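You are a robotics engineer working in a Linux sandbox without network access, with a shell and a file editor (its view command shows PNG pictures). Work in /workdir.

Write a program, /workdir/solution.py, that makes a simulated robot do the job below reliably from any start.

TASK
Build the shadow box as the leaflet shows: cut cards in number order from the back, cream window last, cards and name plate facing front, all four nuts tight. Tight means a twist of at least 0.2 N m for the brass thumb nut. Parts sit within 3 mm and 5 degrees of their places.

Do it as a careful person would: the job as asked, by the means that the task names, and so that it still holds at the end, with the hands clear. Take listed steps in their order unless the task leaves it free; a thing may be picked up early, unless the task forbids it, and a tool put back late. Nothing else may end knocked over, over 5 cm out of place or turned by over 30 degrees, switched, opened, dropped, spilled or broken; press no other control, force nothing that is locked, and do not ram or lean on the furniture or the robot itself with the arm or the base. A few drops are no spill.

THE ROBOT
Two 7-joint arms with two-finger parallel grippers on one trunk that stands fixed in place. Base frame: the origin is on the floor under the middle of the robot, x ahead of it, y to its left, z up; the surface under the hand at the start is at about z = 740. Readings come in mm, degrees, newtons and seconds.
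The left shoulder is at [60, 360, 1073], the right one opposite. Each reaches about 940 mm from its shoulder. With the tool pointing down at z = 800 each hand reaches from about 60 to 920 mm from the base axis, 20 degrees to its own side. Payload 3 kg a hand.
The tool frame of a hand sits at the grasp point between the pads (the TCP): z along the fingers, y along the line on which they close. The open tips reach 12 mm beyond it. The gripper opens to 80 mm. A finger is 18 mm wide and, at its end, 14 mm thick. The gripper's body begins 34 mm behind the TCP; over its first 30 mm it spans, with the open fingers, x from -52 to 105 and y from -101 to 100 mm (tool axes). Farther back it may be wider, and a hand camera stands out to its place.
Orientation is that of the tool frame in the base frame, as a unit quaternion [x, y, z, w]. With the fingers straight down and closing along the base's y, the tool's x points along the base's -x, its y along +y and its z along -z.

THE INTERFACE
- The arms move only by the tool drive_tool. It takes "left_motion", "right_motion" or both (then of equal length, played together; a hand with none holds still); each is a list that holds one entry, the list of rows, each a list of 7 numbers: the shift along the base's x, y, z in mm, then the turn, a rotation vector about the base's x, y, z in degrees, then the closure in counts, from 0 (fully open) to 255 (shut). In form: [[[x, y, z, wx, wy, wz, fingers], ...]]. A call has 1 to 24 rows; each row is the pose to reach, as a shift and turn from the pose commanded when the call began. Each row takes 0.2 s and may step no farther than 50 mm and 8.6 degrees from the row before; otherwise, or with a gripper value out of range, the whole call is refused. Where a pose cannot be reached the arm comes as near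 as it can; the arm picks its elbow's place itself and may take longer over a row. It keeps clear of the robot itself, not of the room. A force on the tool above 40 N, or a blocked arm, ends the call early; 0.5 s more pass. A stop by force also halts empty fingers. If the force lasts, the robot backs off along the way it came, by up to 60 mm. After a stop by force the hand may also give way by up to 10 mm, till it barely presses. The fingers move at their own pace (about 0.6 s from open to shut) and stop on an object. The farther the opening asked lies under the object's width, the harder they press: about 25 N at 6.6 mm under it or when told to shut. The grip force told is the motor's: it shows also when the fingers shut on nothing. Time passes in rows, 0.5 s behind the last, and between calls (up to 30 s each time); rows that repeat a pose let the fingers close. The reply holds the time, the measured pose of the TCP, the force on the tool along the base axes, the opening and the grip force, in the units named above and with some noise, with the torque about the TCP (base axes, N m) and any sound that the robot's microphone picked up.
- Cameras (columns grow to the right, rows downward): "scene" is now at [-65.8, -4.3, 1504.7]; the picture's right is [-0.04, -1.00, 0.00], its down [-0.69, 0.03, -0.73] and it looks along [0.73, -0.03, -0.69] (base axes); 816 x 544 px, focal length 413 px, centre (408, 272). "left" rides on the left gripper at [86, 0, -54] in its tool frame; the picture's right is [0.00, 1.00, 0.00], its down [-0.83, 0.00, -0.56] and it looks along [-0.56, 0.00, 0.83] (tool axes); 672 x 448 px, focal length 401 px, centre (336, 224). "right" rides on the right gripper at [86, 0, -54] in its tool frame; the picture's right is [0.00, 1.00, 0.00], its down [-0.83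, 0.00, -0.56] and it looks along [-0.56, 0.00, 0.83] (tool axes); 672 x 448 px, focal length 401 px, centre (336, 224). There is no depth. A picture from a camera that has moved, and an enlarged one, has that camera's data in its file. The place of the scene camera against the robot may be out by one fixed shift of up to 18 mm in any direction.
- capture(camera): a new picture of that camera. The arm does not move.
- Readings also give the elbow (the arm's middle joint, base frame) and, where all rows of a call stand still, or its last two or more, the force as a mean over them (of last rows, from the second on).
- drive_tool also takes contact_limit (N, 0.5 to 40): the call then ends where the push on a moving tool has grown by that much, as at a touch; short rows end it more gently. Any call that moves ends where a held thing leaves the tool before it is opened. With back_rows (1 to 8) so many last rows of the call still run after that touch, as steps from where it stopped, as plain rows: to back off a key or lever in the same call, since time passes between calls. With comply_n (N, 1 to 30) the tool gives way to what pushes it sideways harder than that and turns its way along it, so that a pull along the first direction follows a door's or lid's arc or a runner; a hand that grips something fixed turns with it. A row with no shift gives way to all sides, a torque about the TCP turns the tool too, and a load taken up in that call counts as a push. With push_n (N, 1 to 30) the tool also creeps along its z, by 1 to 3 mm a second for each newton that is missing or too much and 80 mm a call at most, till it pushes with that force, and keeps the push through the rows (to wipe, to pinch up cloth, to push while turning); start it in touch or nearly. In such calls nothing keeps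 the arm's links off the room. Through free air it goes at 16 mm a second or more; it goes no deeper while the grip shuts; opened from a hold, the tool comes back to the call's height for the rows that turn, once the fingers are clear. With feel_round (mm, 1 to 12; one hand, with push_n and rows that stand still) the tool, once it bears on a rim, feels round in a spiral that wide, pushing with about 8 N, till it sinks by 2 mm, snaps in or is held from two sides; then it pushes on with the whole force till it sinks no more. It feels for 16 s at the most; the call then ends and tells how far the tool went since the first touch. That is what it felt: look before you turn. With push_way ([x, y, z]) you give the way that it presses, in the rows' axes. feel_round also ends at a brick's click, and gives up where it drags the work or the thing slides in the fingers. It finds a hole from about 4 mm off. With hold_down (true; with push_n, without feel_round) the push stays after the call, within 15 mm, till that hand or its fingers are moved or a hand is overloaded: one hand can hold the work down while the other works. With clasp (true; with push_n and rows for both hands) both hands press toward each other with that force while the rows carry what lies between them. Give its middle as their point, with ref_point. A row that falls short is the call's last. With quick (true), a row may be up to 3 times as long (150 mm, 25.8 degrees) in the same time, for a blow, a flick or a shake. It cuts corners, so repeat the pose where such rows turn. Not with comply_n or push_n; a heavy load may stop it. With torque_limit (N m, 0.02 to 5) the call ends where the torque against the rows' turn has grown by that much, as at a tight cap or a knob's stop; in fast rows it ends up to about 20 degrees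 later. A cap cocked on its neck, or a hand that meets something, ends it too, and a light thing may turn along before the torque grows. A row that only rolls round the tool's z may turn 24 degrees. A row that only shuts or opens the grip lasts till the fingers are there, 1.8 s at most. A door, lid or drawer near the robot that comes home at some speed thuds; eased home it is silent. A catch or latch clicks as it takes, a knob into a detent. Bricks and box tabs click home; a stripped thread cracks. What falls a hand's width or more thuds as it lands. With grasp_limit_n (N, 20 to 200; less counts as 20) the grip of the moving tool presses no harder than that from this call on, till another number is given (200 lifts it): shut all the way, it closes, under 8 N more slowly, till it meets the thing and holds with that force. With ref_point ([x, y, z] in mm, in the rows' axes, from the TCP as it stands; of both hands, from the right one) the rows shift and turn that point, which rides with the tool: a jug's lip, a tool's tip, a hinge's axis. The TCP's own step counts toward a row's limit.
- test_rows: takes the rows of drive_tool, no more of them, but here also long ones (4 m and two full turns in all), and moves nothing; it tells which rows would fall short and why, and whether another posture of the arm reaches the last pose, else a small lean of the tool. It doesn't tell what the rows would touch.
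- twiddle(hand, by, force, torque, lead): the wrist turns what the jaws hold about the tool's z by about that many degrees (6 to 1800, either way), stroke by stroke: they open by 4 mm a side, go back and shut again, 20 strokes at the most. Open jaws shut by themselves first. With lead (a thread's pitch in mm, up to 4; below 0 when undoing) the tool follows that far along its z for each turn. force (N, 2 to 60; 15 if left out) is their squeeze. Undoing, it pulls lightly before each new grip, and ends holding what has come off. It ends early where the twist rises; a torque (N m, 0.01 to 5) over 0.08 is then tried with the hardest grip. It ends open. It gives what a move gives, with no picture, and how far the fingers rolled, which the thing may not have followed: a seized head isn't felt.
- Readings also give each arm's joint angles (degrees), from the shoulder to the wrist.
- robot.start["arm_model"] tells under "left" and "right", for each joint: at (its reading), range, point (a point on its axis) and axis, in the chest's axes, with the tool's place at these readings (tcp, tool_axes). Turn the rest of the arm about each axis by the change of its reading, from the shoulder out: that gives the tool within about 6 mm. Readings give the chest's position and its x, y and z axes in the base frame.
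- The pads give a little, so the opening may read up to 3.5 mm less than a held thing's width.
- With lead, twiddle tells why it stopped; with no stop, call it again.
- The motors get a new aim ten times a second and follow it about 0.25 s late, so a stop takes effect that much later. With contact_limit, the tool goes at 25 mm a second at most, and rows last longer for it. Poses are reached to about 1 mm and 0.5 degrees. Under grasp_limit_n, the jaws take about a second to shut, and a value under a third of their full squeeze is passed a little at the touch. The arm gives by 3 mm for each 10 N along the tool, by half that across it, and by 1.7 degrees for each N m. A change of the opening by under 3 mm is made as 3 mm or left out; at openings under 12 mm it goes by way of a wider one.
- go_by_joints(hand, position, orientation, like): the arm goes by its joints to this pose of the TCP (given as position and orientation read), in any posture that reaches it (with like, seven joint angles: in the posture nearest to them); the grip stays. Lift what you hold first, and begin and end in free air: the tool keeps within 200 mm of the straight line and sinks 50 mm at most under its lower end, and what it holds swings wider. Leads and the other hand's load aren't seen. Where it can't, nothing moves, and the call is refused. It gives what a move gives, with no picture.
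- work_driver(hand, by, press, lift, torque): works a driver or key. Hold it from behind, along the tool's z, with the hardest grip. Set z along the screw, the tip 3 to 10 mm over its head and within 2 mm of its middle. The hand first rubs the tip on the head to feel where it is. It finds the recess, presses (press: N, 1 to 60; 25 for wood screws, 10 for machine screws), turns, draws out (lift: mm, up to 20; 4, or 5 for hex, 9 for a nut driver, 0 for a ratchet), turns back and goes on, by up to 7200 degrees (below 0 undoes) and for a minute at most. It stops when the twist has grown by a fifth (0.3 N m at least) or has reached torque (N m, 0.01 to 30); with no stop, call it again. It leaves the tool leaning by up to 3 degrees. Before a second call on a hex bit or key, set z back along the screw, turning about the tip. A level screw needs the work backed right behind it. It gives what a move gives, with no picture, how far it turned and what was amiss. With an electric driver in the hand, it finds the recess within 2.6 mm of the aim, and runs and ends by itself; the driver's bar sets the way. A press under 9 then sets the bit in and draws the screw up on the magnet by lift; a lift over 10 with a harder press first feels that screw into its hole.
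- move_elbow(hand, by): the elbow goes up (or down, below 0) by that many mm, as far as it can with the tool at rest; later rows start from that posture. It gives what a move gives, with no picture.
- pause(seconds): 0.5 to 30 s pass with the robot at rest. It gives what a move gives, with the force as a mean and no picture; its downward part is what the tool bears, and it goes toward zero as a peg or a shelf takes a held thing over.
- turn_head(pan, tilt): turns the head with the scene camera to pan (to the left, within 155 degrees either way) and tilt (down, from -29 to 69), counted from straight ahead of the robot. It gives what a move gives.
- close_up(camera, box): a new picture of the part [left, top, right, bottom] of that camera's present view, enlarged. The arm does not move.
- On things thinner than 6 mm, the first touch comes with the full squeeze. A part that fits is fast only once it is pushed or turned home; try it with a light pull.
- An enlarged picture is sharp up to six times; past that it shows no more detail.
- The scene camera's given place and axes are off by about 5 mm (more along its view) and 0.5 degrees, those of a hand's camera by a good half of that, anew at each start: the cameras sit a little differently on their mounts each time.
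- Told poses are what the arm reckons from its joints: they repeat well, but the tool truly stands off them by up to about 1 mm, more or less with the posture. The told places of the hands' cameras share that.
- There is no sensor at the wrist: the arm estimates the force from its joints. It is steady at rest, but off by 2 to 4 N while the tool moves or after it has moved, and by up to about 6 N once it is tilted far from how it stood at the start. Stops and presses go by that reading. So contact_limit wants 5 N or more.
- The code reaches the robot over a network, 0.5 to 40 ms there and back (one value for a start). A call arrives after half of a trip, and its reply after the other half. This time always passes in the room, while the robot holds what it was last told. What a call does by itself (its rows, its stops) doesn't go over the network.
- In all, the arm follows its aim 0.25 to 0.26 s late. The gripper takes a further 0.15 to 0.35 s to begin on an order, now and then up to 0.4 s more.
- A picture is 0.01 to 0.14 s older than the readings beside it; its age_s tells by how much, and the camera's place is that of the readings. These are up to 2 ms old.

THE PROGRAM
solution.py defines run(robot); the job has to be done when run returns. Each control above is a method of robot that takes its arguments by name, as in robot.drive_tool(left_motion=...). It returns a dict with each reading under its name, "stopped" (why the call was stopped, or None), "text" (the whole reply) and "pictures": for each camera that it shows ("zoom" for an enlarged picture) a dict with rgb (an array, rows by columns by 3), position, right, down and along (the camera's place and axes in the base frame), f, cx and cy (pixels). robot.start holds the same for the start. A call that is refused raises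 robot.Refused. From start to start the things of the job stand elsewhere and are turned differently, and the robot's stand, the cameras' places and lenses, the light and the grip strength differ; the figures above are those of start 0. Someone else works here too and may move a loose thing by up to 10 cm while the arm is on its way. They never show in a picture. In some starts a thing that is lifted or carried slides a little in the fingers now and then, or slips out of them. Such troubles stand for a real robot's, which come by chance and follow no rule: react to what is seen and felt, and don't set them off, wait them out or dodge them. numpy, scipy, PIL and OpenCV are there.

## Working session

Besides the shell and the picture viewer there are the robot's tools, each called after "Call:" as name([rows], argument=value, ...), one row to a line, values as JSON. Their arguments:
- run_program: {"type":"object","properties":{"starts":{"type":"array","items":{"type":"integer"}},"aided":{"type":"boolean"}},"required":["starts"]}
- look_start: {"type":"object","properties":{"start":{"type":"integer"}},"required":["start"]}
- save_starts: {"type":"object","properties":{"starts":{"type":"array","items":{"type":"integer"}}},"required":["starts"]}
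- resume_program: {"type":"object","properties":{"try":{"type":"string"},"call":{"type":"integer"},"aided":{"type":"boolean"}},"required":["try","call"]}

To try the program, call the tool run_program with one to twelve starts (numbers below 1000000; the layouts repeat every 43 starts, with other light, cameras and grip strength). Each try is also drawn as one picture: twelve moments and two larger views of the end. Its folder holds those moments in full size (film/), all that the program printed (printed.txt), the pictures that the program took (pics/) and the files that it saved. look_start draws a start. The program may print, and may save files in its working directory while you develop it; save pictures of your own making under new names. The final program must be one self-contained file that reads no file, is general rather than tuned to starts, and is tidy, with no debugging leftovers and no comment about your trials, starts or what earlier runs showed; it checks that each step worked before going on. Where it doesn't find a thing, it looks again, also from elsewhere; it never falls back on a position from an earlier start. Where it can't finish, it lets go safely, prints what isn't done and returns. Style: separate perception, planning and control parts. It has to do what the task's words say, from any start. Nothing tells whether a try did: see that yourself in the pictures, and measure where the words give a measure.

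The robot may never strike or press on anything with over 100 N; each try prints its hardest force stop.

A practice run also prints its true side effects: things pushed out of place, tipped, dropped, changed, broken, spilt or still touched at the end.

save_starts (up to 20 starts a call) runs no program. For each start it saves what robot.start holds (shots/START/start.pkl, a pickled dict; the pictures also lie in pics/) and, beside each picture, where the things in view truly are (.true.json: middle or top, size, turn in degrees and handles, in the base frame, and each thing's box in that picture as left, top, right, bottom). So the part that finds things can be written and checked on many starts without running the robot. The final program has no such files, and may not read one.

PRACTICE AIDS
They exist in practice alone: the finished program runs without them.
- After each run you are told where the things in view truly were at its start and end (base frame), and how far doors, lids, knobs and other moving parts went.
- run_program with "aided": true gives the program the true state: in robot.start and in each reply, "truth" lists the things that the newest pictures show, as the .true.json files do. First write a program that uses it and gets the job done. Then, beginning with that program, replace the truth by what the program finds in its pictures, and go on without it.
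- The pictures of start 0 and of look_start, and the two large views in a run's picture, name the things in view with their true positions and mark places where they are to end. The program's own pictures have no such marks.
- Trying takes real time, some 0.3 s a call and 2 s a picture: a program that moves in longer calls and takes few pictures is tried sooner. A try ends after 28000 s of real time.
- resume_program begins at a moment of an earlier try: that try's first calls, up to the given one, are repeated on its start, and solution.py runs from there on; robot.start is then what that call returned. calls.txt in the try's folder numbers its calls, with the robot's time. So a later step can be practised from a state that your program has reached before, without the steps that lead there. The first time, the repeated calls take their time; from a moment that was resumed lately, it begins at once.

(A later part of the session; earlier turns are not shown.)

```bash
cd /workdir; cat src/30_fitting.py src/40_finding.py
```

```text
# ======================================================================================
# Perception, part 1: fitting the edges of known shapes to pictures
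# ======================================================================================

ORIENTATIONS = 12
EDGE_THRESHOLD = 2.5


class View:
    """A picture, the told pose of its camera and the corrections to that pose."""

    def __init__(self, picture, mount, sway, blocks):
        self.image = picture["rgb"].astype(np.float32)
        self.focal = float(picture["f"])
        self.centre = np.array([picture["cx"], picture["cy"]], float) - 0.5
        axes = np.column_stack([picture["right"], picture["down"], picture["along"]])
        self.told = np.eye(4)
        self.told[:3, :3] = Rotation.from_matrix(axes).as_matrix()
        self.told[:3, 3] = picture["position"]
        self.mount = mount
        self.sway = Body(None, np.eye(4), sway)
        self.blocks = blocks

    @property
    def pose(self):
        return self.told @ self.sway.pose @ self.mount.pose

    def pixels(self, local):
        return self.focal * local[..., :2] / np.maximum(local[..., 2:], 1.0) + self.centre

    def project(self, points):
        return self.pixels(apply(inv(self.pose), points))

    def contains(self, pixels, margin=0.0):
        size = np.array(self.image.shape[1::-1]) - 1.0
        return np.all((pixels >= margin) & (pixels <= size - margin), axis=-1)

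    def sample(self, pixels):
        """Colours at a 2-d array of pixel positions."""
        pixels = np.ascontiguousarray(pixels, np.float32)
        return cv2.remap(self.image, pixels, None, cv2.INTER_LINEAR,
                         borderMode=cv2.BORDER_REPLICATE)

    def unhidden(self, points, bodies):
        """Which points no block of the robot or of the bodies hides."""
        eye = self.pose[:3, 3]
        clear = np.ones(len(points), bool)
        for frame, bounds in self.blocks + [b for body in bodies for b in body.blocks()]:
            back = inv(frame)
            start = apply(back, eye)
            way = apply(back, points) - start
            way[np.abs(way) < 1e-9] = 1e-9
            low, high = (bounds[0] + 0.2 - start) / way, (bounds[1] - 0.2 - start) / way
            enter = np.minimum(low, high).max(axis=1)
            leave = np.maximum(low, high).min(axis=1)
            clear &= ~((enter < leave) & (enter < 1.0) & (enter > 0.0))
        return clear

    def edge_maps(self):
        """For each orientation, how much every pixel looks like an edge (0 to 1)."""
        smooth = cv2.GaussianBlur(self.image, (0, 0), 0.7)
        dx = cv2.Sobel(smooth, cv2.CV_32F, 1, 0) / 8
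        dy = cv2.Sobel(smooth, cv2.CV_32F, 0, 1) / 8
        xx, xy, yy = (dx * dx).sum(2), (dx * dy).sum(2), (dy * dy).sum(2)
        maps = []
        for angle in np.arange(ORIENTATIONS) * math.pi / ORIENTATIONS:
            cos, sin = math.cos(angle), math.sin(angle)
            across = np.maximum(cos * cos * xx + 2 * cos * sin * xy + sin * sin * yy, 0)
            along = np.maximum(xx + yy - across, 0)
            strength = np.maximum(np.sqrt(across) - 2 * np.sqrt(along) - 1, 0)
            maps.append(strength / (strength + 5))
        return maps


class Outline:
    """The visible edge samples of one body in one view, and the picture's edges near them."""

    def __init__(self, view, body, scene):
        self.view, self.body = view, body
        shape, relative = body.shape, inv(view.pose) @ body.pose
        rays = shape.points - inv(relative)[:3, 3]
        sideways = unit(np.cross(shape.tangents, rays))
        points = shape.points + shape.bulges[:, None] * sideways
        local = apply(relative, points)
        keep = (local[:, 2] > 20) & view.contains(view.pixels(local), 4)
        keep &= np.einsum("ijk,ik->ij", shape.faces, rays).max(axis=1) >= 0
        others = [body] + [other for other in scene if other is not body]
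        keep[keep] = view.unhidden(apply(body.pose, points[keep]), others)
        self.points = points[keep]
        self.normals = unit((sideways[keep] @ relative[:3, :3].T)[:, :2])
        self.pixels = view.pixels(local[keep])
        self.scale = view.focal / np.median(local[keep, 2]) if keep.any() else 1.0
        self.targets = self.pixels
        self.found = np.zeros(len(self.points), bool)

    def search(self, reach):
        """Looks across each sample for the nearest clear edge within `reach` mm."""
        if not len(self.points):
            return self
        self.reach = float(np.clip(reach * self.scale, 2.0, 40.0))
        half = math.ceil(self.reach) + 2
        offsets = np.arange(-half, half + 0.01, 0.5)
        tangents = self.normals[:, ::-1] * (1, -1)
        line = self.pixels[:, None] + offsets[None, :, None] * self.normals[:, None]
        profile = np.mean([self.view.sample(line + step * tangents[:, None])
                           for step in (-2, -1, 0, 1, 2)], axis=0)
        slope = norm(gaussian_filter1d(profile, 1.4, axis=1, order=1), axis=2) * 2
        left, mid, right = slope[:, :-2], slope[:, 1:-1], slope[:, 2:]
        peak = (mid > left) & (mid >= right) & (mid > EDGE_THRESHOLD)
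        peak &= np.abs(offsets[1:-1]) <= self.reach
        nearness = np.exp(-0.5 * (offsets[1:-1] / (0.6 * self.reach)) ** 2)
        best = np.argmax(peak * np.sqrt(np.minimum(mid, 20)) * nearness, axis=1)
        pick = np.arange(len(best)), best
        bend = np.minimum(left[pick] - 2 * mid[pick] + right[pick], -1e-6)
        place = offsets[1:-1][best] + np.clip(0.25 * (left[pick] - right[pick]) / bend, -0.5, 0.5)
        self.targets = self.pixels + place[:, None] * self.normals
        self.found = peak[pick]
        return self

    def linearise(self):
        """Pixel misfits, and their change with twists of the body and of the camera."""
        relative = inv(self.view.pose) @ self.body.pose
        local = apply(relative, self.points)
        misfit = ((self.view.pixels(local) - self.targets) * self.normals).sum(1)
        depth = local[:, 2:]
        lean = (self.normals * local[:, :2]).sum(1, keepdims=True) / depth
        slope = np.c_[self.normals, -lean] * self.view.focal / depth
        own = slope @ relative[:3, :3]
        by_body = np.c_[own, np.radians(np.cross(self.points, own))]
        by_camera = -np.c_[slope, np.radians(np.cross(local, slope))]
        return misfit, by_body, by_camera

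    def matched(self, tolerance=0.5):
        """Which samples have an edge of the picture within `tolerance` mm."""
        if not len(self.points):
            return self.found
        return self.found & (np.abs(self.linearise()[0]) < max(0.9, tolerance * self.scale))


def solve_step(outlines, unknowns):
    """One robust Gauss-Newton step on the poses of the unknowns."""
    slot = {id(unknown): 6 * i for i, unknown in enumerate(unknowns)}
    stiffness = np.concatenate([1 / np.maximum(u.slack, 1e-3) ** 2 for u in unknowns])
    strain = np.concatenate([untwist(inv(u.expected) @ u.pose) for u in unknowns])
    normal, pull = np.diag(stiffness), -stiffness * strain
    for outline in outlines:
        if not outline.found.any():
            continue
        misfit, by_body, by_camera = outline.linearise()
        cutoff = max(1.2, 0.8 * outline.reach)
        weight = outline.found * np.maximum(1 - (misfit / cutoff) ** 2, 0) ** 2
        weight /= (0.3 + 0.25 * cutoff) ** 2
        rows = np.zeros((len(misfit), len(pull)))
        for unknown, part in ((outline.body, by_body), (outline.view.mount, by_camera),
                              (outline.view.sway, by_camera)):
            if id(unknown) in slot:
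                rows[:, slot[id(unknown)]:slot[id(unknown)] + 6] = part
        normal += rows.T @ (rows * weight[:, None])
        pull -= rows.T @ (weight * misfit)
    for unknown, step in zip(unknowns, np.linalg.solve(normal, pull).reshape(-1, 6)):
        unknown.pose = unknown.pose @ twist(*step)


def fit(views, bodies, scene=(), also=(), reaches=(2.5, 1.5, 0.9, 0.6, 0.5), known=()):
    """Refines the bodies' poses (and the unknowns in `also`) until their edges fit the views.

    `known` holds further pairs of a view and a body whose pose is certain. Gives for each body
    the share of its visible samples that lie on edges of the pictures.
    """
    scene = list(bodies) + [body for body in scene if body not in bodies]
    unknowns = list(bodies) + list(also)
    for reach in reaches:
        outlines = [Outline(view, body, scene).search(reach) for view in views for body in bodies]
        outlines += [Outline(view, body, ()).search(reach) for view, body in known]
        for _ in range(3):
            solve_step(outlines, unknowns)
    return [matched_share([o for o in outlines if o.body is body]) for body in bodies]


def matched_share(outlines, tolerance=0.5):
    matched = np.concatenate([outline.matched(tolerance) for outline in outlines])
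    return matched.sum() / max(len(matched), 20)


def support(views, body, scene=(), tolerance=0.5):
    """The share of a body's visible samples on edges of the pictures, as it stands."""
    outlines = [Outline(view, body, scene).search(2 * tolerance) for view in views]
    return matched_share(outlines, tolerance)


def snap(views, body, spans, step, scene=()):
    """Moves a body to the best pose on a grid of twists, `step` mm apart at its rim."""
    radius = norm(body.shape.points, axis=1).max()
    steps = [step] * 3 + [math.degrees(step / radius)] * 3
    ranges = [np.arange(-math.ceil(span / size), math.ceil(span / size) + 1) * size
              for span, size in zip(spans, steps)]
    grid = np.array(list(itertools.product(*ranges)))
    turns = Rotation.from_rotvec(grid[:, 3:], degrees=True).as_matrix()
    score = -0.02 * norm(grid / np.maximum(spans, 1e-6), axis=1) ** 2
    for view in views:
        outline = Outline(view, body, scene)
        if len(outline.points) < 10:
            continue
        chosen = np.linspace(0, len(outline.points) - 1, min(250, len(outline.points))).astype(int)
        angles = np.arctan2(outline.normals[chosen, 1], outline.normals[chosen, 0])
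        bins = np.round(angles / np.pi * ORIENTATIONS).astype(int) % ORIENTATIONS
        width = 2 * int(0.4 * step * outline.scale) + 1
        maps = np.array([cv2.blur(cv2.dilate(m, np.ones((width, width))), (width, width))
                         for m in view.edge_maps])
        relative = inv(view.pose) @ body.pose
        for first in range(0, len(grid), 4000):
            part = slice(first, first + 4000)
            moved = outline.points[chosen] @ turns[part].transpose(0, 2, 1) + grid[part, None, :3]
            pixels = np.round(view.pixels(apply(relative, moved))).astype(int)
            columns = np.clip(pixels[..., 0], 0, maps.shape[2] - 1)
            rows = np.clip(pixels[..., 1], 0, maps.shape[1] - 1)
            score[part] += maps[bins, rows, columns].sum(1) / 250
    body.pose = body.pose @ twist(*grid[np.argmax(score)])


# ======================================================================================
# Perception, part 2: finding the kit on the cutting mat
# ======================================================================================

MAT, DARK_WOOD, LIGHT_WOOD = (70, 102, 88), (102, 71, 52), (160, 117, 73)
MAP_CELL = 4.0
MAP_XS, MAP_YS = np.arange(200, 1150, MAP_CELL), np.arange(-900, 700, MAP_CELL)

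# How a fixture looks from above: colour, weight, and the patch's extent in x and y.
FOOTPRINTS = {
    "tray": [(LIGHT_WOOD, 2.0, (-192, -80), (-110, 105)), (MAT, 1.0, (-222, -202), (-150, 105)),
             (LIGHT_WOOD, 0.5, (-80, 80), (-105, 105)), (LIGHT_WOOD, -0.5, (-180, 0), (115, 130)),
             (MAT, 0.5, (-190, -140), (-175, -155))],
    "base": [(DARK_WOOD, 2.0, (-96, 80), (-103, 103)), (DARK_WOOD, -2.4, (-116, 100), (-123, 123)),
             (DARK_WOOD, 1.8, (-100, 84), (-107, 107))],
    "rack": [(LIGHT_WOOD, 1.0, (-150, -118), (-135, 92)), (MAT, 1.0, (-178, -158), (-135, 92)),
             (MAT, -1.5, (-118, 130), (-135, 92)), (MAT, 0.5, (-150, -70), (100, 125)),
             (MAT, 0.3, (-150, -110), (-160, -142)), (LIGHT_WOOD, 0.3, (-118, -70), (-135, -85))],
}


def likeness(colours, reference):
    """How alike colours are (0 to 1); brightness counts less than hue."""
    ratio = np.log((np.asarray(colours, float) + 8) / (np.asarray(reference, float) + 8))
    brightness = ratio.mean(axis=-1)
    hue = norm(ratio - brightness[..., None], axis=-1)
    return np.exp(-0.5 * ((brightness / 0.3) ** 2 + (hue / 0.16) ** 2))


class TableMap:
    """The table as seen from above, with colours balanced on the green mat."""

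    def __init__(self, view):
        xs, ys = np.meshgrid(MAP_XS, MAP_YS, indexing="ij")
        pixels = view.project(np.dstack([xs, ys, np.full(xs.shape, TABLE_Z + 20)]))
        colours = view.sample(pixels)
        self.free = view.contains(pixels)
        green = self.free & (colours[..., 1] > 1.15 * colours[..., 0])
        self.balance = MAT / np.median(colours[green], axis=0) if green.any() else np.ones(3)
        self.colours = colours * self.balance

    @staticmethod
    def cells(pose, xs, ys, origin):
        corners = apply(pose, [(x, y, 0) for x, y in zip(np.repeat(xs, 2), ys + ys[::-1])])
        return np.round((corners[:, 1::-1] - origin) / MAP_CELL).astype(np.int32)

    def find(self, name, yaws):
        """The pose at which a fixture's footprint fits best; its area is then struck out."""
        patches, half = FOOTPRINTS[name], 70
        layers = {colour: (likeness(self.colours, colour) * self.free).astype(np.float32)
                  for colour, *_ in patches}
        best, pose = -np.inf, None
        for yaw in yaws:
            score = 0.0
            for colour, weight, xs, ys in patches:
                kernel = np.zeros((2 * half + 1,) * 2, np.float32)
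                cv2.fillConvexPoly(kernel, self.cells(twist(yaw=yaw), xs, ys, -half * MAP_CELL), 1)
                score += weight * cv2.filter2D(layers[colour], -1, kernel / kernel.sum(),
                                               borderType=cv2.BORDER_CONSTANT)
            row, column = np.unravel_index(np.argmax(score), score.shape)
            if score[row, column] > best:
                best, pose = score[row, column], twist(MAP_XS[row], MAP_YS[column], TABLE_Z, yaw=yaw)
        taken = np.zeros(self.free.shape, np.uint8)
        cv2.fillConvexPoly(taken, self.cells(pose, *patches[0][2:], (MAP_YS[0], MAP_XS[0])), 1)
        self.free &= taken == 0
        return pose


def identify_cards(views, rack, balance):
    """For each card, the number of the rack's slot that holds it, told by tab and colour."""
    view = views[0]
    tabs = {tab for _, tab, _ in CARDS}
    evidence = np.zeros((len(CARDS), len(RACK_SLOTS)))
    for slot, seat in enumerate(RACK_SLOTS):
        crests = {tab: Body(crest_shape(tab), rack.pose @ seat,
                            (0.3, 0.5, 0.2, 0.1, 1.5, 0.2)) for tab in tabs}
        shares = {tab: fit(views, [crest], reaches=(2.5, 1.2, 0.6))[0]
                  for tab, crest in crests.items()}
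        bar = np.array([[(-0.75, y, CARD_SHOULDER - 3) for y in range(-70, 71, 4)]])
        pixels = view.project(apply(crests[max(shares, key=shares.get)].pose, bar))
        colour = np.median(view.sample(pixels)[0], axis=0) * balance
        for card, (_, tab, paint) in enumerate(CARDS):
            evidence[card, slot] = 3 * shares[tab] + likeness(colour, paint) ** 0.25
    return linear_sum_assignment(evidence, maximize=True)[1]
```

```bash
cd /workdir; cat src/50_bench.py src/60_planning.py
```

```text
# ======================================================================================
# Perception, part 3: the cameras, and what is known about the bench
# ======================================================================================

# How far a thing may be from where it is expected: x, y, z, roll, pitch, yaw.
ON_TABLE = (3.0, 3.0, 0.1, 0.02, 0.02, 2.0)
ANYWHERE = (30.0, 30.0, 0.05, 0.02, 0.02, 3.0)
SEATED = (0.6, 0.6, 0.4, 0.25, 0.25, 0.4)
LEANING = (0.15, 0.6, 0.08, 0.04, 1.7, 0.08)
ON_PEG = (1.2, 1.2, 0.5, 0.2, 0.2, 0.01)

SEEN, CLEARLY_SEEN = 0.5, 0.92


def on_table(pose):
    return twist(pose[0, 3], pose[1, 3], TABLE_Z, yaw=heading(pose))


class Thing(Body):
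    """A body in a holder (the table, a fixture or a hand), within `play` of its `seat` there."""

    def __init__(self, name, shape, holder, seat, play):
        super().__init__(shape, None)
        self.name = name
        self.put(holder, seat, play)

    def put(self, holder, seat, play):
        self.holder, self.seat, self.play = holder, seat, play
        self.relative = seat
        self.predict()

    def predict(self):
        self.expect(self.holder.pose @ self.seat, self.play)
        self.pose = self.holder.pose @ self.relative

    def keep(self):
        """Takes the present pose as the newest measurement."""
        if self.holder is TABLE:
            self.put(TABLE, inv(TABLE.pose) @ on_table(self.pose), self.play)
        self.relative = inv(self.holder.pose) @ self.pose


class Cameras:
    """Takes pictures, and holds each camera's correction to its told pose."""

    def __init__(self, arms):
        self.arms = arms
        self.mounts = {hand.name: Body(None, np.eye(4), (4, 4, 4, 0.4, 0.4, 0.4))
                       for hand in arms.hands}
        self.mounts["scene"] = Body(None, np.eye(4), (15, 15, 15, 0.6, 0.6, 0.6))
        self.wide = None
        self.on_hand = {}

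    def _view(self, picture, camera):
        return View(picture, self.mounts[camera], (0.4, 0.4, 0.4, 0.04, 0.04, 0.04),
                    [block for hand in self.arms.hands for block in hand.blocks()])

    def _capture(self, camera):
        return self._view(self.arms.call("capture", camera=camera)["pictures"][camera], camera)

    def overview(self, pan, tilt):
        self.arms.call("turn_head", pan=pan, tilt=tilt)
        self.arms.call("pause", seconds=0.5)
        self.wide = self._capture("scene")
        return self.wide

    def capture(self, hand):
        """A hand camera's picture, with the camera's place reckoned from that of the fingers."""
        view = self._capture(hand.name)
        on_hand = self.on_hand.setdefault(hand, inv(hand.pose) @ view.told)
        view.told[:3, 3] += hand.pose[:3, 3] - (view.told @ inv(on_hand))[:3, 3]
        return view

    def sight_pads(self, hand, views):
        """Pairs the views, set in the tool frame, with the open pads, and lines the camera up."""
        pads = Body(pads_shape(), np.eye(4))
        views = [copy.copy(view) for view in views]
        for view in views:
            view.told, view.sway, view.blocks = self.on_hand[hand], Body(None, np.eye(4)), []
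        seen = Body(pads.shape, pads.pose)
        snap(views, seen, (9, 7, 9, 0, 0, 0), 0.8)
        view.mount.pose = inv(view.told) @ inv(seen.pose) @ view.pose
        return [(view, pads) for view in views]

    def zoom(self, points, margin=4.0):
        """The head camera's picture of just these points."""
        size = np.array(self.wide.image.shape[1::-1], float)
        pixels = self.wide.project(points)
        low, high = pixels.min(axis=0) - margin, pixels.max(axis=0) + margin
        extent = size * np.clip(((high - low) / size).max(), 1 / 6, 1)
        corner = np.clip((low + high - extent) / 2, 0, size - extent)
        box = [int(round(value)) for value in (*corner, *(corner + extent))]
        reply = self.arms.call("close_up", camera="scene", box=box)
        return self._view(reply["pictures"]["zoom"], "scene")


class Bench:
    """The three fixtures and the parts, each with its holder."""

    def __init__(self):
        self.base = Thing("base", base_shape(), TABLE, np.eye(4), ON_TABLE)
        self.rack = Thing("rack", rack_shape(), TABLE, np.eye(4), ON_TABLE)
        self.tray = Thing("tray", tray_shape(), TABLE, np.eye(4), ON_TABLE)
        self.fixtures = [self.base, self.rack, self.tray]
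        self.sides = [Thing("left side", side_shape(), self.rack, RACK_SIDE, SEATED),
                      Thing("right side", side_shape(), self.tray, TRAY_SIDE, SEATED)]
        self.cards = [Thing(name, card_shape(tab), self.rack, slot, LEANING)
                      for (name, tab, _), slot in zip(CARDS, RACK_SLOTS)]
        self.name_plate = Thing("name plate", name_shape(), self.tray, TRAY_NAME, LEANING)
        self.top_plate = Thing("top plate", plate_shape(), self.tray, TRAY_PLATE, SEATED)
        self.nuts = [Thing(f"nut {i + 1}", nut_shape(), self.tray, seat, ON_PEG)
                     for i, seat in enumerate(TRAY_NUTS)]
        self.parts = self.sides + self.cards + [self.name_plate, self.top_plate] + self.nuts
        self.things = self.fixtures + self.parts

    def predict(self):
        for thing in self.things:
            thing.predict()

    def place(self, fixture, pose):
        fixture.put(TABLE, inv(TABLE.pose) @ pose, ON_TABLE)
        self.predict()

    def load(self, fixture):
        return [part for part in self.parts if part.holder is fixture]

    def assembly(self, fixture):
        """A fixture with its load as one body, and all the other things."""
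        shape = Shape().include(fixture.shape, np.eye(4))
        load = self.load(fixture)
        for part in load:
            shape.include(part.shape, part.relative)
        others = [thing for thing in self.things if thing is not fixture and thing not in load]
        return Body(shape, fixture.pose, ON_TABLE), others

    def outline(self, *things):
        return np.vstack([apply(thing.pose, thing.shape.points) for thing in things])

    def track(self, fixture, views, reach=0.0, turn=0.0):
        """Looks for a fixture within `reach` mm and `turn` degrees; gives how well it fits."""
        self.predict()
        body, others = self.assembly(fixture)
        for step in (6.0, 2.0):
            if reach > 2 * step:
                snap(views, body, (reach, reach, 0, 0, 0, turn), step, others)
                reach, turn = 1.5 * step, 0.5 * step
        body.expect(body.pose, ON_TABLE)
        share, = fit(views, [body], others, [view.sway for view in views], (3, 2, 1.2, 0.7, 0.5))
        if share >= SEEN:
            self.place(fixture, on_table(body.pose))
        return share

    def measure(self, things, views, mounts=(), known=()):
        """Refines the things' poses together; gives how well each one fits."""
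        self.predict()
        unknowns = [view.sway for view in views] + list(mounts)
        shares = fit(views, things, self.things, unknowns, known=known)
        for i, thing in enumerate(things):
            if shares[i] < CLEARLY_SEEN and thing in self.parts:
                shares[i] = self._second_look(thing, views, shares[i])
        for thing, share in zip(things, shares):
            if share >= SEEN:
                thing.keep()
        self.predict()
        return shares

    def _second_look(self, part, views, share):
        """Searches all of a part's play for a pose that fits clearly better."""
        other = Body(part.shape, part.expected)
        scene = [thing for thing in self.things if thing is not part]
        snap(views, other, [3 * play if play >= 1 else 0 for play in part.play], 1.0, scene)
        better, = fit(views, [other.expect(other.pose, part.play)], scene, (), (1.5, 0.9, 0.6, 0.5))
        if better < share + 0.04:
            return share
        part.pose = other.pose
        return better

    def discover(self, cameras, wide):
        """Finds the fixtures and sorts out the cards, in the head camera's own frame."""
        table = TableMap(wide)
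        self.place(self.tray, table.find("tray", range(-40, 41, 4)))
        self.place(self.base, table.find("base", range(-90, 90, 4)))
        self.place(self.rack, table.find("rack", range(-40, 41, 4)))
        views = [cameras.zoom(self.outline(fixture, *self.load(fixture)), 10)
                 for fixture in self.fixtures]
        rough = (4, 4, 15, 0.5, 0.5, 2)
        for fixture, view in zip(self.fixtures, views):
            starts = [fixture.pose]
            if fixture is self.base:
                starts.append(fixture.pose @ twist(-16, yaw=180))
            found = []
            for start in starts:
                self.place(fixture, start)
                body, others = self.assembly(fixture)
                snap([view], body, (21, 21, 18, 0, 0, 6), 3.0, others)
                share, = fit([view], [body.expect(body.pose, rough)], others, (), (4, 2.5, 1.5, 0.8))
                found.append((share, body.pose))
            self.place(fixture, max(found, key=lambda entry: entry[0])[1])
        slots = identify_cards(views[1:], self.rack, table.balance)
        for card, slot in zip(self.cards, slots):
            card.put(self.rack, RACK_SLOTS[slot], LEANING)
        return views

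    def calibrate(self, head_views, hand_views, pads):
        """Fits the cameras' mounts and the fixtures together; gives the worst view's fit."""
        bodies = [self.assembly(fixture)[0] for fixture in self.fixtures]
        for body in bodies:
            body.expected, body.slack = on_table(body.pose), np.array(ANYWHERE)
        fit(head_views, bodies, (), [head_views[0].mount])
        layout = Shape()
        for body in bodies:
            layout.include(body.shape, inv(bodies[0].pose) @ body.pose)
        for view in hand_views:
            seen = Body(layout, bodies[0].pose)
            snap([view], seen, (39, 39, 6, 0, 0, 0), 3.0)
            fit([view], [seen.expect(seen.pose, (3, 3, 3, 0.6, 0.6, 0.6))], reaches=(3, 2, 1.2, 0.8))
            view.sway.pose = inv(view.told) @ bodies[0].pose @ inv(seen.pose) @ view.pose
        views = head_views + hand_views
        mounts = list({id(view.mount): view.mount for view in views}.values())
        fit(views, bodies, (), mounts + [view.sway for view in hand_views],
            (2, 1.5, 1, 0.7, 0.5), pads)
        for fixture, body in zip(self.fixtures, bodies):
            self.place(fixture, on_table(body.pose))
        self.measure(self.things, views, mounts, pads)
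        return min(matched_share([Outline(view, thing, self.things).search(1.0)
                                  for thing in self.things]) for view in views)


# ======================================================================================
# Planning: grasps, reach and the way of the base
# ======================================================================================

DOWN = twist(pitch=180)
WRIST_BACK, WRIST_OFFSET, ARM_LENGTH = 207.0, 88.0, 710.0
CLEAR_Z = TABLE_Z + ROD_TOP + 22.0
HAND_CLEAR_Z = CLEAR_Z + 25.0
LOOK_HEIGHT = 45.0
FINGER_THICKNESS = 14.0


def tool(x=0.0, y=0.0, z=0.0, yaw=0.0, lean=0.0):
    """Fingers down; at yaw 0 the camera faces the robot, and `lean` tips the wrist that way."""
    return twist(x, y, z, yaw=yaw) @ twist(pitch=-lean) @ DOWN


def stretch(hand, pose):
    """The distance from shoulder to wrist that a pose needs."""
    way = apply(pose, (0, 0, -WRIST_BACK)) - hand.shoulder
    along = way @ pose[:3, 2]
    return math.hypot(along, norm(way - along * pose[:3, 2]) - WRIST_OFFSET)


def reachable(hand, *poses):
    return all(stretch(hand, pose) <= ARM_LENGTH for pose in poses)


@dataclass
class Step:
    """How one part gets from where it is kept to its seat on the base."""

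    part: Thing
    seat: np.ndarray
    grasps: list        # (hand, the hand's pose on the part), the best first
    opening: float      # of the fingers round the part
    width: float        # of the part between the pads
    entry: float        # height over the seat at which the part engages
    leads: list         # the points of the part that engage
    play: tuple         # how far the part may be off in the fingers
    retreat: tuple = (-40.0, 0.0)
    standoff: float = 0.0

    def gate(self, pose):
        """Where the part passes on its way out of storage: above everything, nearer the robot."""
        return raised(upright(pose) @ twist(*self.retreat), CLEAR_Z)

    def pick_poses(self, pose, grasp):
        level = upright(pose)
        return [level @ grasp, shifted(level, z=LOOK_HEIGHT) @ grasp, self.gate(pose) @ grasp]

    def place_poses(self, base, grasp):
        seat = base @ self.seat
        return [seat @ grasp, raised(shifted(seat, z=self.entry + 10), CLEAR_Z) @ grasp]

    def choose_grasp(self, base):
        for hand, grasp in self.grasps:
            if reachable(hand, *self.pick_poses(self.part.pose, grasp),
                         *self.place_poses(base, grasp)):
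                return hand, grasp
        return None

    def neighbours(self, bench):
        """The parts that the fingers have to get past."""
        return []

    def approach(self, bench, grasp):
        """The pose in which the open fingers come down on the part."""
        pose = upright(self.part.pose) @ grasp
        pose[:3, 3] = (self.part.pose @ grasp)[:3, 3]
        return pose

    def way_in(self, target):
        """The part's poses from just over its seat's mouth until it is engaged."""
        return [shifted(target, z=self.entry + 3), shifted(target, z=self.entry - 5)]


class CardStep(Step):
    def neighbours(self, bench):
        return [card for card in bench.cards if card is not self.part
                and card.holder is self.part.holder and gap(card.pose, self.part.pose)[0] < 30]

    def approach(self, bench, grasp):
        """Midway between this card's tab and the tabs in line with it."""
        pose = super().approach(bench, grasp)
        play = (self.opening - self.width) / 2
        low, high = -play, play
        for card in self.neighbours(bench):
            points = apply(inv(pose) @ card.pose, card.shape.points)
            across = points[(np.abs(points[:, 0]) < 12) & (points[:, 2] < 12), 1]
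            room = self.opening / 2 + FINGER_THICKNESS
            low = max([low, *across[across < 0] + room])
            high = min([high, *across[across > 0] - room])
        return pose @ twist(y=(low + high) / 2)

    def way_in(self, target):
        """One corner goes in first and is set against its groove's bottom, which frees the other."""
        corner = twist(y=CARD_EDGE)
        return [target @ twist(0, shift, self.entry - depth) @ corner @ twist(roll=-tilt) @ inv(corner)
                for depth, shift, tilt in ((-4, -2, 2.5), (3, -2, 2.5), (3, 1, 2.5), (11, 1, 2.5),
                                           (15, 0, 0))]


def plan_steps(bench, left, right):
    """The leaflet's steps, in its order."""
    steps = []
    for side, seat, hands in zip(bench.sides, BOX_SIDES, ((left, right), (right, left))):
        grasps = [(hand, tool(0, SIDE_MIDDLE, SIDE_HEIGHT - 8, heading(seat), lean))
                  for lean in (0, 6) for hand in hands]
        steps.append(Step(side, seat, grasps, 44, 24, ROD_TOP - BASE_TOP, [(62, 0, 0), (-62, 0, 0)],
                          (3, 0.5, 3, 0.4, 2, 0.4), (-50 * seat[0, 0], 0)))
    for card, seat, (_, tab, _) in zip(bench.cards, BOX_CARDS, CARDS):
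        grasps = [(left, tool(0, tab or 0, CARD_SHOULDER + 14, -90))]
        steps.append(CardStep(card, seat, grasps, 12.5, CARD_THICKNESS, SIDE_HEIGHT,
                              [(0, CARD_EDGE, 0), (0, -CARD_EDGE, 0)], (0.6, 3, 3, 2, 0.5, 0.5), (0, 40)))
    grasps = [(right, tool(-7.5, 0, NAME_HEIGHT + 3, 0, 24))]
    steps.append(Step(bench.name_plate, BOX_NAME, grasps, 80, 70, BASE_TOP - BOX_NAME[2, 3],
                      [(0, 35, 0), (0, -35, 0)], (2, 0.5, 2, 0.5, 4, 2), standoff=30))
    grasps = [(right, tool(0, 0, KNOB_TOP - 4, 0, lean)) for lean in (0, 6, 12, 18)]
    steps.append(Step(bench.top_plate, BOX_PLATE, grasps, 40, 22, ROD_TOP - BOX_PLATE[2, 3],
                      [(x, y, 0) for x, y in RODS], (1.5, 0.5, 1.5, 0.4, 1.5, 1)))
    for nut, seat in zip(bench.nuts, BOX_NUTS):
        grasps = [(right, tool(0, 0, NUT_HEIGHT + 3.5, 90))]
        steps.append(Step(nut, seat, grasps, 38, 25, ROD_TOP - seat[2, 3], [(0, 0, 0)],
                          (0.5, 2, 1.5, 2, 0.3, 0.01)))
    return steps


def towing_distance(rack, steps):
    """How far the rack has to come forward for every card in it to be within reach."""
    for distance in range(0, 150, 5):
        shift = rack.pose @ twist(-distance) @ inv(rack.pose)
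        if all(reachable(hand, *step.pick_poses(shift @ step.part.pose, grasp))
               for step in steps if step.part.holder is rack and step.part.name in CARD_NAMES
               for hand, grasp in step.grasps):
            break
    return distance


def gap_mouth(bench):
    """The middle between the front corners of the rack and of the tray, which face each other."""
    corners = np.array([apply(bench.rack.pose, (-133, -137, 0)),
                        apply(bench.tray.pose, (-180, 109, 0))])
    return corners[:, 0].min(), corners[:, 1].mean()


def work_place(bench, steps):
    """Where the base is built up: facing the robot, in the gap, as far out as the hands reach."""
    front, middle = gap_mouth(bench)
    x = min(front - 20 - towing_distance(bench.rack, steps), 560)
    while x > 440 and not all(
            any(reachable(hand, *step.place_poses(twist(x + 8, middle, TABLE_Z), grasp))
                for hand, grasp in step.grasps) for step in steps):
        x -= 10
    return twist(x, middle, TABLE_Z)


def base_route(bench, goal):
    """Poses that take the base out of the gap, turn it where there is room, and end at `goal`."""
    pose, stops = bench.base.pose, []
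    yaw = heading(pose)
    if abs(yaw) > 25:
        front, middle = gap_mouth(bench)
        turning_place = twist(min(front - 100, goal[0, 3]), middle, TABLE_Z)
        if gap(upright(pose), turning_place)[0] > 25:
            yaw = 90 * round(yaw / 90)
            stops.append(turning_place @ twist(yaw=yaw))
        stops += [turning_place @ twist(yaw=yaw * share) for share in (0.5, 0)]
    route = []
    for stop in stops + [goal]:
        distance, angle = gap(pose, stop)
        route += between(pose, stop, count=max(1, math.ceil(distance / 14), math.ceil(angle / 4)))
        pose = stop
    return route


def rod_grasps(left, right, route):
    """The two hands' poses on the base that carry it farthest, and how many poses that is."""
    best = {}, 0
    for rods in itertools.permutations(np.array(RODS), 2):
        yaw = math.degrees(math.atan2(*(rods[0] - rods[1])[::-1]))
        grasps = {left: tool(*rods[0], ROD_TOP - 10, yaw - 180, 15),
                  right: tool(*rods[1], ROD_TOP - 10, yaw, 15)}
        count = len(list(itertools.takewhile(
            lambda pose: (pose @ grasps[left] - pose @ grasps[right])[1, 3] > 110
            and all(reachable(hand, pose @ grasp) for hand, grasp in grasps.items()), route)))
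        if count > best[1]:
            best = grasps, count
    return best
```

```bash
cd /workdir; cat src/70_control.py src/80_job.py; cat harness.py; cat d4.py; cat build.py; cat off.py
```

```text
# ======================================================================================
# Control: moving the arms and the fingers
# ======================================================================================

ROW_LIMIT = 24
FAST, SLOW = 42.0, 15.0
FULL_OPENING = 80.0


class Setback(Exception):
    """Something went wrong that a new attempt may mend."""


class Hand(Body):
    """An arm's newest readings, and the pose (`aim`) and closure it was last told."""

    def __init__(self, name, start):
        super().__init__(Shape(), np.eye(4))
        self.name = name
        self.outward = 1.0 if name == "left" else -1.0
        self.shoulder = start["chest position"] + np.dot(start["arm_model"][name]["point"][0],
                                                         start["chest axes"])
        self.closure = 0
        self.read(start)
        self.aim = self.pose

    def read(self, reply):
        if f"{self.name}_position" not in reply:
            return
        self.pose = twist(*reply[f"{self.name}_position"])
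        self.pose[:3, :3] = Rotation.from_quat(reply[f"{self.name}_orientation"]).as_matrix()
        self.opening = reply[f"{self.name}_gripper_width"]
        self.force = np.array(reply[f"{self.name}_ft_force"])
        self.elbow = np.array(reply[f"{self.name}_elbow"])

    def blocks(self):
        """Boxes round the fingers, palm, camera, wrist and forearm."""
        half = self.opening / 2
        shape = Shape().solid((-28, 28), (-104, 104), (-105, -34))
        shape.solid((-50, 50), (-50, 50), (-280, -100)).solid((25, 110), (-20, 20), (-100, -30))
        shape.solid((-10, 10), (half, half + 18), (-40, 12))
        shape.solid((-10, 10), (-half - 18, -half), (-40, 12))
        way = apply(self.pose, (0, 0, -207)) - self.elbow
        forearm = twist(*self.elbow)
        forearm[:3, :3] = Rotation.align_vectors([way], [(1, 0, 0)])[0].as_matrix()
        shape.include(Shape().solid((0, norm(way)), (-75, 75), (-75, 75)), inv(self.pose) @ forearm)
        return [(self.pose @ frame, bounds) for frame, bounds in shape.blocks]


class Arms:
    def __init__(self, robot):
        self.robot = robot
        self.hands = self.left, self.right = [Hand(name, robot.start) for name in ("left", "right")]

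    def call(self, control, **arguments):
        try:
            reply = getattr(self.robot, control)(**arguments)
        except self.robot.Refused as refusal:
            raise Setback(f"{control} was refused: {refusal}") from refusal
        for hand in self.hands:
            hand.read(reply)
        return reply

    def follow(self, paths, **options):
        """Drives hands along equally long lists of poses; gives why it stopped, or None."""
        for first in range(0, max(map(len, paths.values())), ROW_LIMIT):
            motions = {}
            for hand, path in paths.items():
                rows = [[*map(float, pose[:3, 3] - hand.aim[:3, 3]),
                         *map(float, untwist(pose @ inv(hand.aim))[3:]), hand.closure]
                        for pose in path[first:first + ROW_LIMIT]]
                motions[f"{hand.name}_motion"] = [rows]
            stopped = self.call("drive_tool", **motions, **options)["stopped"]
            for hand, path in paths.items():
                hand.aim = path[:first + ROW_LIMIT][-1]
                distance, angle = gap(hand.aim, hand.pose)
                if distance > 5 or angle > 2.5:
                    stopped = stopped or f"the {hand.name} hand fell short"
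            if stopped:
                for hand in paths:
                    hand.aim = hand.pose
                return stopped
        return None

    def move(self, hand, *poses, step=FAST):
        """A move through free air, by way of the given poses."""
        path, start = [], hand.aim
        for pose in poses:
            if max(gap(start, pose)) > 0.01:
                path += between(start, pose, step) + [pose]
            start = pose
        stopped = self.follow({hand: path or [start]})
        if stopped:
            raise Setback(stopped)

    def move_both(self, poses, step=FAST, **options):
        count = max(len(between(hand.aim, pose, step)) for hand, pose in poses.items())
        stopped = self.follow({hand: between(hand.aim, pose, count=count) + [pose]
                               for hand, pose in poses.items()}, **options)
        if stopped:
            raise Setback(stopped)

    def travel(self, hand, height, *poses):
        """Up to `height`, across to above the first pose, and on through the poses."""
        self.move(hand, raised(hand.aim, height), raised(poses[0], height), *poses)
        hand.aim = between(hand.aim, hand.pose, count=2)[0]

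    def feel(self, hand, poses, force):
        """A slow move down that ends at a lasting touch; gives the height that is left."""
        path = [pose for a, b in zip([hand.aim] + poses, poses) for pose in between(a, b, 5.0)]
        free = hand.force[2]
        for _ in range(4):
            if not path or not self.follow({hand: path}, contact_limit=force):
                break
            if hand.force[2] - free > 0.6 * force:
                break
            path = [pose for pose in path if pose[2, 3] < hand.pose[2, 3] - 0.5]
        return hand.pose[2, 3] - poses[-1][2, 3]

    def set_opening(self, hand, opening):
        """The fingers go to this opening during the next move."""
        hand.closure = int(round(255 * (1 - opening / FULL_OPENING)))

    def grip(self, openings):
        """Opens or shuts the fingers, and waits until they are at rest."""
        for hand, opening in openings.items():
            self.set_opening(hand, opening)
        before = None
        for _ in range(4):
            self.follow({hand: [hand.aim] for hand in openings})
            now = np.array([hand.opening for hand in openings])
            if before is not None and np.abs(now - before).max() < 0.5:
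                return
            before = now


# ======================================================================================
# The job
# ======================================================================================

HEAD_AIMS = [(-8, 43), (-25, 43), (10, 43)]


class Builder:
    def __init__(self, robot):
        self.arms = Arms(robot)
        self.cameras = Cameras(self.arms)
        self.bench = Bench()
        self.steps = plan_steps(self.bench, *self.arms.hands)
        self.goal = None

    def park(self, *hands):
        for hand in hands:
            home = tool(380, 500 * hand.outward, 1000)
            if gap(hand.aim, home)[0] > 5:
                self.arms.travel(hand, HAND_CLEAR_Z, home)

    def make_way_for(self, hand):
        self.park(*[other for other in self.arms.hands if other is not hand])

    def survey(self):
        arms, bench = self.arms, self.bench
        self.park(*arms.hands)
        head_views = bench.discover(self.cameras, self.cameras.overview(*HEAD_AIMS[0]))
        hand_views, pads = [], []
        for hand, spot in ((arms.left, apply(bench.rack.pose, (-60, -90, 0))),
                           (arms.right, apply(bench.tray.pose, (-100, 60, 0)))):
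            for yaw in (-70, 0, 80, 160):
                centre = twist(min(spot[0], 660), spot[1], 1000, yaw=-yaw * hand.outward)
                arms.move(hand, centre @ tool(-60))
                hand_views.append(self.cameras.capture(hand))
            pads += self.cameras.sight_pads(hand, hand_views[-4:])
            self.park(hand)
        if bench.calibrate(head_views, hand_views, pads) < SEEN:
            raise Setback("the cameras do not agree on where the kit is")
        if min(bench.measure(bench.parts, head_views + hand_views)) < 0.3:
            raise Setback("a part is missing")

    def find(self, fixture, views=()):
        """Brings a fixture's pose up to date; searches the table if it has been moved."""
        bench = self.bench
        if views and bench.track(fixture, views) >= SEEN:
            return
        points = bench.outline(fixture, *bench.load(fixture))
        if bench.track(fixture, [self.cameras.zoom(points, 10)], 9, 3) >= SEEN:
            return
        raise Setback(f"the {fixture.name} is not to be seen")

    def bring_base(self):
        arms, bench = self.arms, self.bench
        for _ in range(6):
            self.find(bench.base)
            goal = work_place(bench, self.steps)
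            distance, angle = gap(bench.base.pose, goal)
            if distance < 10 and angle < 3:
                return
            route = [bench.base.pose] + base_route(bench, goal)
            grasps, count = rod_grasps(*arms.hands, route)
            if count < 2:
                raise Setback("the base's rods are out of reach")
            self.drag_base(grasps, route[:count])
        raise Setback("the base does not get to the work place")

    def drag_base(self, grasps, route):
        arms, base = self.arms, self.bench.base
        for hand in grasps:
            arms.set_opening(hand, 40)
        arms.move_both({hand: shifted(base.pose @ grasp, z=70) for hand, grasp in grasps.items()})
        self.find(base, [self.cameras.capture(hand) for hand in grasps])
        if gap(base.pose, route[0])[0] > 4:
            return
        arms.move_both({hand: base.pose @ grasp for hand, grasp in grasps.items()}, SLOW)
        arms.grip({hand: 0 for hand in grasps})
        if all(2 < hand.opening < 8 for hand in grasps):
            arms.follow({hand: [pose @ grasp for pose in route] for hand, grasp in grasps.items()})
            self.bench.place(base, route[-1])
        arms.grip({hand: 40 for hand in grasps})
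        arms.move_both({hand: shifted(hand.aim, z=100) for hand in grasps})

    def pick(self, step):
        arms, bench, part = self.arms, self.bench, step.part
        choice = step.choose_grasp(bench.base.pose)
        if choice is None:
            raise Setback(f"the {part.name} is out of reach")
        hand, grasp = choice
        self.make_way_for(hand)
        arms.set_opening(hand, step.opening)
        level, look, gate = step.pick_poses(part.pose, grasp)
        arms.travel(hand, HAND_CLEAR_Z, shifted(gate, z=HAND_CLEAR_Z - gate[2, 3]), look)
        things = [part, part.holder] + step.neighbours(bench)
        views = [self.cameras.zoom(bench.outline(part), 12), self.cameras.capture(hand)]
        if bench.measure(things, views)[0] < SEEN:
            raise Setback(f"the {part.name} is not in its place")
        level, look, gate = step.pick_poses(part.pose, grasp)
        approach = step.approach(bench, grasp)
        arms.move(hand, shifted(approach, z=22), step=SLOW)
        if arms.feel(hand, [approach], 10) > 2:
            raise Setback(f"the fingers met something at the {part.name}")
        arms.move(hand, level)
        arms.grip({hand: 0})
        if not step.width - 4 < hand.opening < step.width + 2:
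            raise Setback(f"the fingers missed the {part.name}")
        part.put(hand, inv(grasp), step.play)
        arms.move(hand, shifted(level, z=3), shifted(level, z=24), step=8)
        arms.move(hand, gate)

    def references(self):
        return [self.bench.base] + [side for side in self.bench.sides
                                    if side.holder is self.bench.base]

    def target(self, step):
        """The pose that the part is to end in."""
        bench = self.bench
        pose = bench.base.pose @ step.seat
        if step.part in bench.cards:
            grooves = [apply(inv(pose) @ side.pose, (0, -9, SIDE_HEIGHT)) for side in bench.sides]
            pose = pose @ twist(y=np.mean(grooves, axis=0)[1])
        return pose

    def aim(self, step):
        """Holds the part over its seat, and measures both in the same pictures."""
        arms, bench, part = self.arms, self.bench, step.part
        hand = part.holder
        hover = shifted(self.target(step), z=step.entry + 10)
        way_in = raised(hover @ twist(-step.standoff), CLEAR_Z)
        arms.travel(hand, 0, way_in @ inv(part.relative), hover @ inv(part.relative))
        bench.predict()
        leads = apply(self.target(step), step.leads)
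        points = np.vstack([bench.outline(part), leads + (0, 0, step.entry - 15)])
        views = [self.cameras.zoom(points), self.cameras.capture(hand)]
        self.find(bench.base, views)
        if bench.measure([part] + self.references(), views)[0] < SEEN:
            raise Setback(f"the {part.name} is not in the fingers")

    def insert(self, step):
        arms, part = self.arms, step.part
        hand, target = part.holder, self.target(step)
        path = step.way_in(target) + [target]
        arms.move(hand, path[0] @ inv(part.relative), step=SLOW)
        part.predict()
        miss = (apply(path[0], step.leads) - apply(part.pose, step.leads)).mean(axis=0)
        path = [shifted(pose, *np.round(miss[:2])) @ inv(part.relative) for pose in path]
        log("miss", (apply(step.way_in(target)[0], step.leads) - apply(part.pose, step.leads)).round(2).tolist(), hand.force)
        left = arms.feel(hand, path[:-1], 8)
        log("entry", left, hand.force)
        if left > 2:
            raise Setback(f"the {part.name} does not go in")
        left = arms.feel(hand, path[-1:], 12)
        log("seat", left, hand.force)
        if left > 2:
            raise Setback(f"the {part.name} does not go home")

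    def check(self, step):
        bench, part = self.bench, step.part
        bench.predict()
        views = [self.cameras.zoom(bench.outline(part)), self.cameras.capture(self.hand)]
        share = bench.measure([part] + self.references(), views)[0]
        log("check", share, gap(part.relative, step.seat))

    def install(self, step):
        arms, bench, part = self.arms, self.bench, step.part
        self.pick(step)
        self.aim(step)
        self.insert(step)
        self.hand = hand = part.holder
        arms.grip({hand: step.opening})
        part.put(bench.base, step.seat, SEATED)
        arms.move(hand, shifted(hand.aim, z=LOOK_HEIGHT), step=SLOW)
        self.check(step)


# ---- development harness ----
import pickle, time, os, sys, json, traceback
np.set_printoptions(suppress=True, linewidth=200, precision=2)
class Proxy:
    def __init__(s, robot, count=0):
        s.r=robot; s.start=robot.start; s.Refused=robot.Refused; s.count=count; s.last=robot.start; s.verbose=False
    def __getattr__(s, name):
        def call(**k):
            r=getattr(s.r,name)(**k); s.count+=1
            if 'left_position' in r: s.last=r
            if r.get('stopped'): log('STOPPED',name,r['stopped'])
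            extra=[l for l in r['text'].split('\n') if not any(w in l for w in ('_position','orientation','_ft_','moment','gripper','chest','head pan','mean force','joint','elbow','time:'))]
            if name not in('capture','close_up') and (extra and (s.verbose or any(w in r['text'].lower() for w in ('sound','thud','reach','click','crack')) or name!='drive_tool')): log(name,extra)
            return r
        return call
P=None; VIEWS=[0]
def log(*a): print(f"[{P.count} t={P.last['time']:.0f}]" if P else '',*a,flush=True)
def draw(view,bodies,scene=(),k=1.0):
    im=cv2.resize(view.image.astype(np.uint8)[:,:,::-1].copy(),None,fx=k,fy=k,interpolation=cv2.INTER_CUBIC)
    for b in bodies:
        o=Outline(view,b,list(bodies)+list(scene)).search(1.0)
        for p,m in zip(o.pixels,o.matched()):
            cv2.circle(im,tuple((((p+.5)*k-.5)*16).astype(int)),14,(0,255,0) if m else (0,0,255),-1,cv2.LINE_AA,4)
    return im
def wrap_all():
    os.makedirs('v',exist_ok=True); os.makedirs('o',exist_ok=True)
    _v=Cameras._view
    def view(self,picture,camera):
        v=_v(self,picture,camera); v.tag=f'{P.count:04d}_{camera}'
        pickle.dump(dict(picture={k:(x if k!='rgb' else cv2.imencode('.png',x)[1]) for k,x in picture.items()},camera=camera,blocks=v.blocks,state=state(B)),open(f'v/{v.tag}.pkl','wb'))
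        return v
    Cameras._view=view
    _t=Bench.track
    def track(self,fixture,views,*a):
        before=fixture.pose; t=time.time(); r=_t(self,fixture,views,*a)
        log('track',fixture.name,a,[v.tag for v in views],round(r,2),untwist(fixture.pose)[[0,1,5]],'moved',untwist(inv(before)@fixture.pose)[[0,1,5]],f'{time.time()-t:.1f}s')
        if r<0.7:
            b,o=self.assembly(fixture)
            for v in views: cv2.imwrite(f'o/{v.tag}_t.jpg',draw(v,[b],o))
        return r
    Bench.track=track
    _m=Bench.measure
    def measure(self,things,views,*a,**k):
        self.predict(); before=[t.pose for t in things]; r=_m(self,things,views,*a,**k)
        log('measure',[v.tag for v in views],'sway',*[untwist(v.sway.pose)[:3] for v in views[:2]])
        for t,b,x in zip(things,before,r): print('      ',t.name,round(x,2),untwist(inv(b)@t.pose))
        for v in views: cv2.imwrite(f'o/{v.tag}_m.jpg',draw(v,things,self.things))
        return r
    Bench.measure=measure
    _c=Bench.calibrate
    def calibrate(self,a,b,c):
        t=time.time(); r=_c(self,a,b,c); print('      pads',[round(support([v],x),2) for v,x in c],'sways',*[untwist(v.sway.pose)[:3] for v in b]); log('calibrate',r,f'{time.time()-t:.1f}s')
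        for c,m in B.cameras.mounts.items(): print('      ',c,untwist(m.pose))
        for f in self.fixtures: print('      ',f.name,untwist(f.pose))
        print('      ',[c.name.split()[0] for c in sorted(self.cards,key=lambda c:c.seat[0,3])])
        return r
    Bench.calibrate=calibrate
def state(b):
    return dict(things={t.name:(getattr(t.holder,'name','table'),t.seat,t.play,t.relative) for t in b.bench.things},mounts={c:m.pose for c,m in b.cameras.mounts.items()},
        hands={h.name:(h.aim,h.closure,h.pose,h.opening) for h in b.arms.hands},count=P.count,on_hand={h.name:p for h,p in b.cameras.on_hand.items()},
        wide=None if b.cameras.wide is None else (b.cameras.wide.told,b.cameras.wide.focal,b.cameras.wide.centre),
        extra={k:v for k,v in vars(b).items() if k not in('arms','cameras','bench','steps') and isinstance(v,(int,float,bool,np.ndarray,type(None)))})
def restore(b,s):
    names={t.name:t for t in b.bench.things}; names.update({h.name:h for h in b.arms.hands}); names['table']=TABLE
    for h in b.arms.hands: h.aim,h.closure,h.pose,h.opening=s['hands'][h.name]
    for t in b.bench.things: h,seat,play,*rel=s['things'][t.name]; t.put(names[h],seat,play); t.relative=(rel+[seat])[0]; t.predict()
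    for c,m in b.cameras.mounts.items(): m.pose=s['mounts'][c]
    b.cameras.on_hand={names[h]:p for h,p in s.get('on_hand',{}).items()}
    if s['wide']:
        w=View(dict(rgb=np.zeros((544,816,3)),f=1,cx=0,cy=0,right=[1,0,0],down=[0,1,0],along=[0,0,1],position=[0,0,0]),b.cameras.mounts['scene'],None,[])
        w.told,w.focal,w.centre=s['wide']; b.cameras.wide=w
    vars(b).update(s['extra'])
def mark(name):
    pickle.dump(state(B),open(f'mark_{name}.pkl','wb')); log('MARK',name)
def begin(robot,resume=None):
    global P,B
    P=Proxy(robot); B=Builder(P); wrap_all()
    if resume:
        s=pickle.load(open('/workdir/runs/'+resume,'rb')); P.count=s['count']; restore(B,s)
    return B
def truth(*words):
    r=P.capture(camera='scene')
    for t in r.get('truth',[]):
        if any(w in t['name'] for w in words): print('   truth',t['name'],t['centre'],t['yaw'],t['tilt'],t.get('foot_top_z'))
def run(robot):
    b=begin(robot,'014_start26/mark_s8b.pkl'); a=b.arms
    for i in range(9,15):
        b.install(b.steps[i]); mark(f's{i}')
"""python3 build.py [script]: writes solution.py; with a script, a development build."""
import sys
from dev import source
text=source()
if len(sys.argv)>1:
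    text+='\n'+open('/workdir/harness.py').read()+'\n'+open(sys.argv[1]).read()
open('/workdir/solution.py','w').write(text)
compile(text,'solution.py','exec')
"""offline helpers: load a saved view with its state"""
import pickle,cv2,numpy as np
from dev import source
exec(source()); exec(open('/workdir/harness.py').read())
class Fake:
    Refused=Exception
    start=pickle.load(open('/workdir/shots/26/start.pkl','rb'))
def builder(s=26):
    f=Fake(); f.start=pickle.load(open(f'/workdir/shots/{s}/start.pkl','rb')); return Builder(f)
def loadview(b,path,setstate=True):
    d=pickle.load(open(path,'rb'))
    if setstate: restore(b,d['state'])
    pic=dict(d['picture']); pic['rgb']=cv2.imdecode(pic['rgb'],1)
    v=View(pic,b.cameras.mounts[d['camera']],(0.4,0.4,0.4,0.04,0.04,0.04),d['blocks']); v.tag=path.split('/')[-1][:-4]
    if d['camera']!='scene':
        h=getattr(b.arms,d['camera']); v.hand=h
        v.told[:3,3]+=d['state']['hands'][h.name][2][:3,3]-(v.told@inv(b.cameras.on_hand.setdefault(h,inv(d['state']['hands'][h.name][2])@v.told)))[:3,3]
    return v
```

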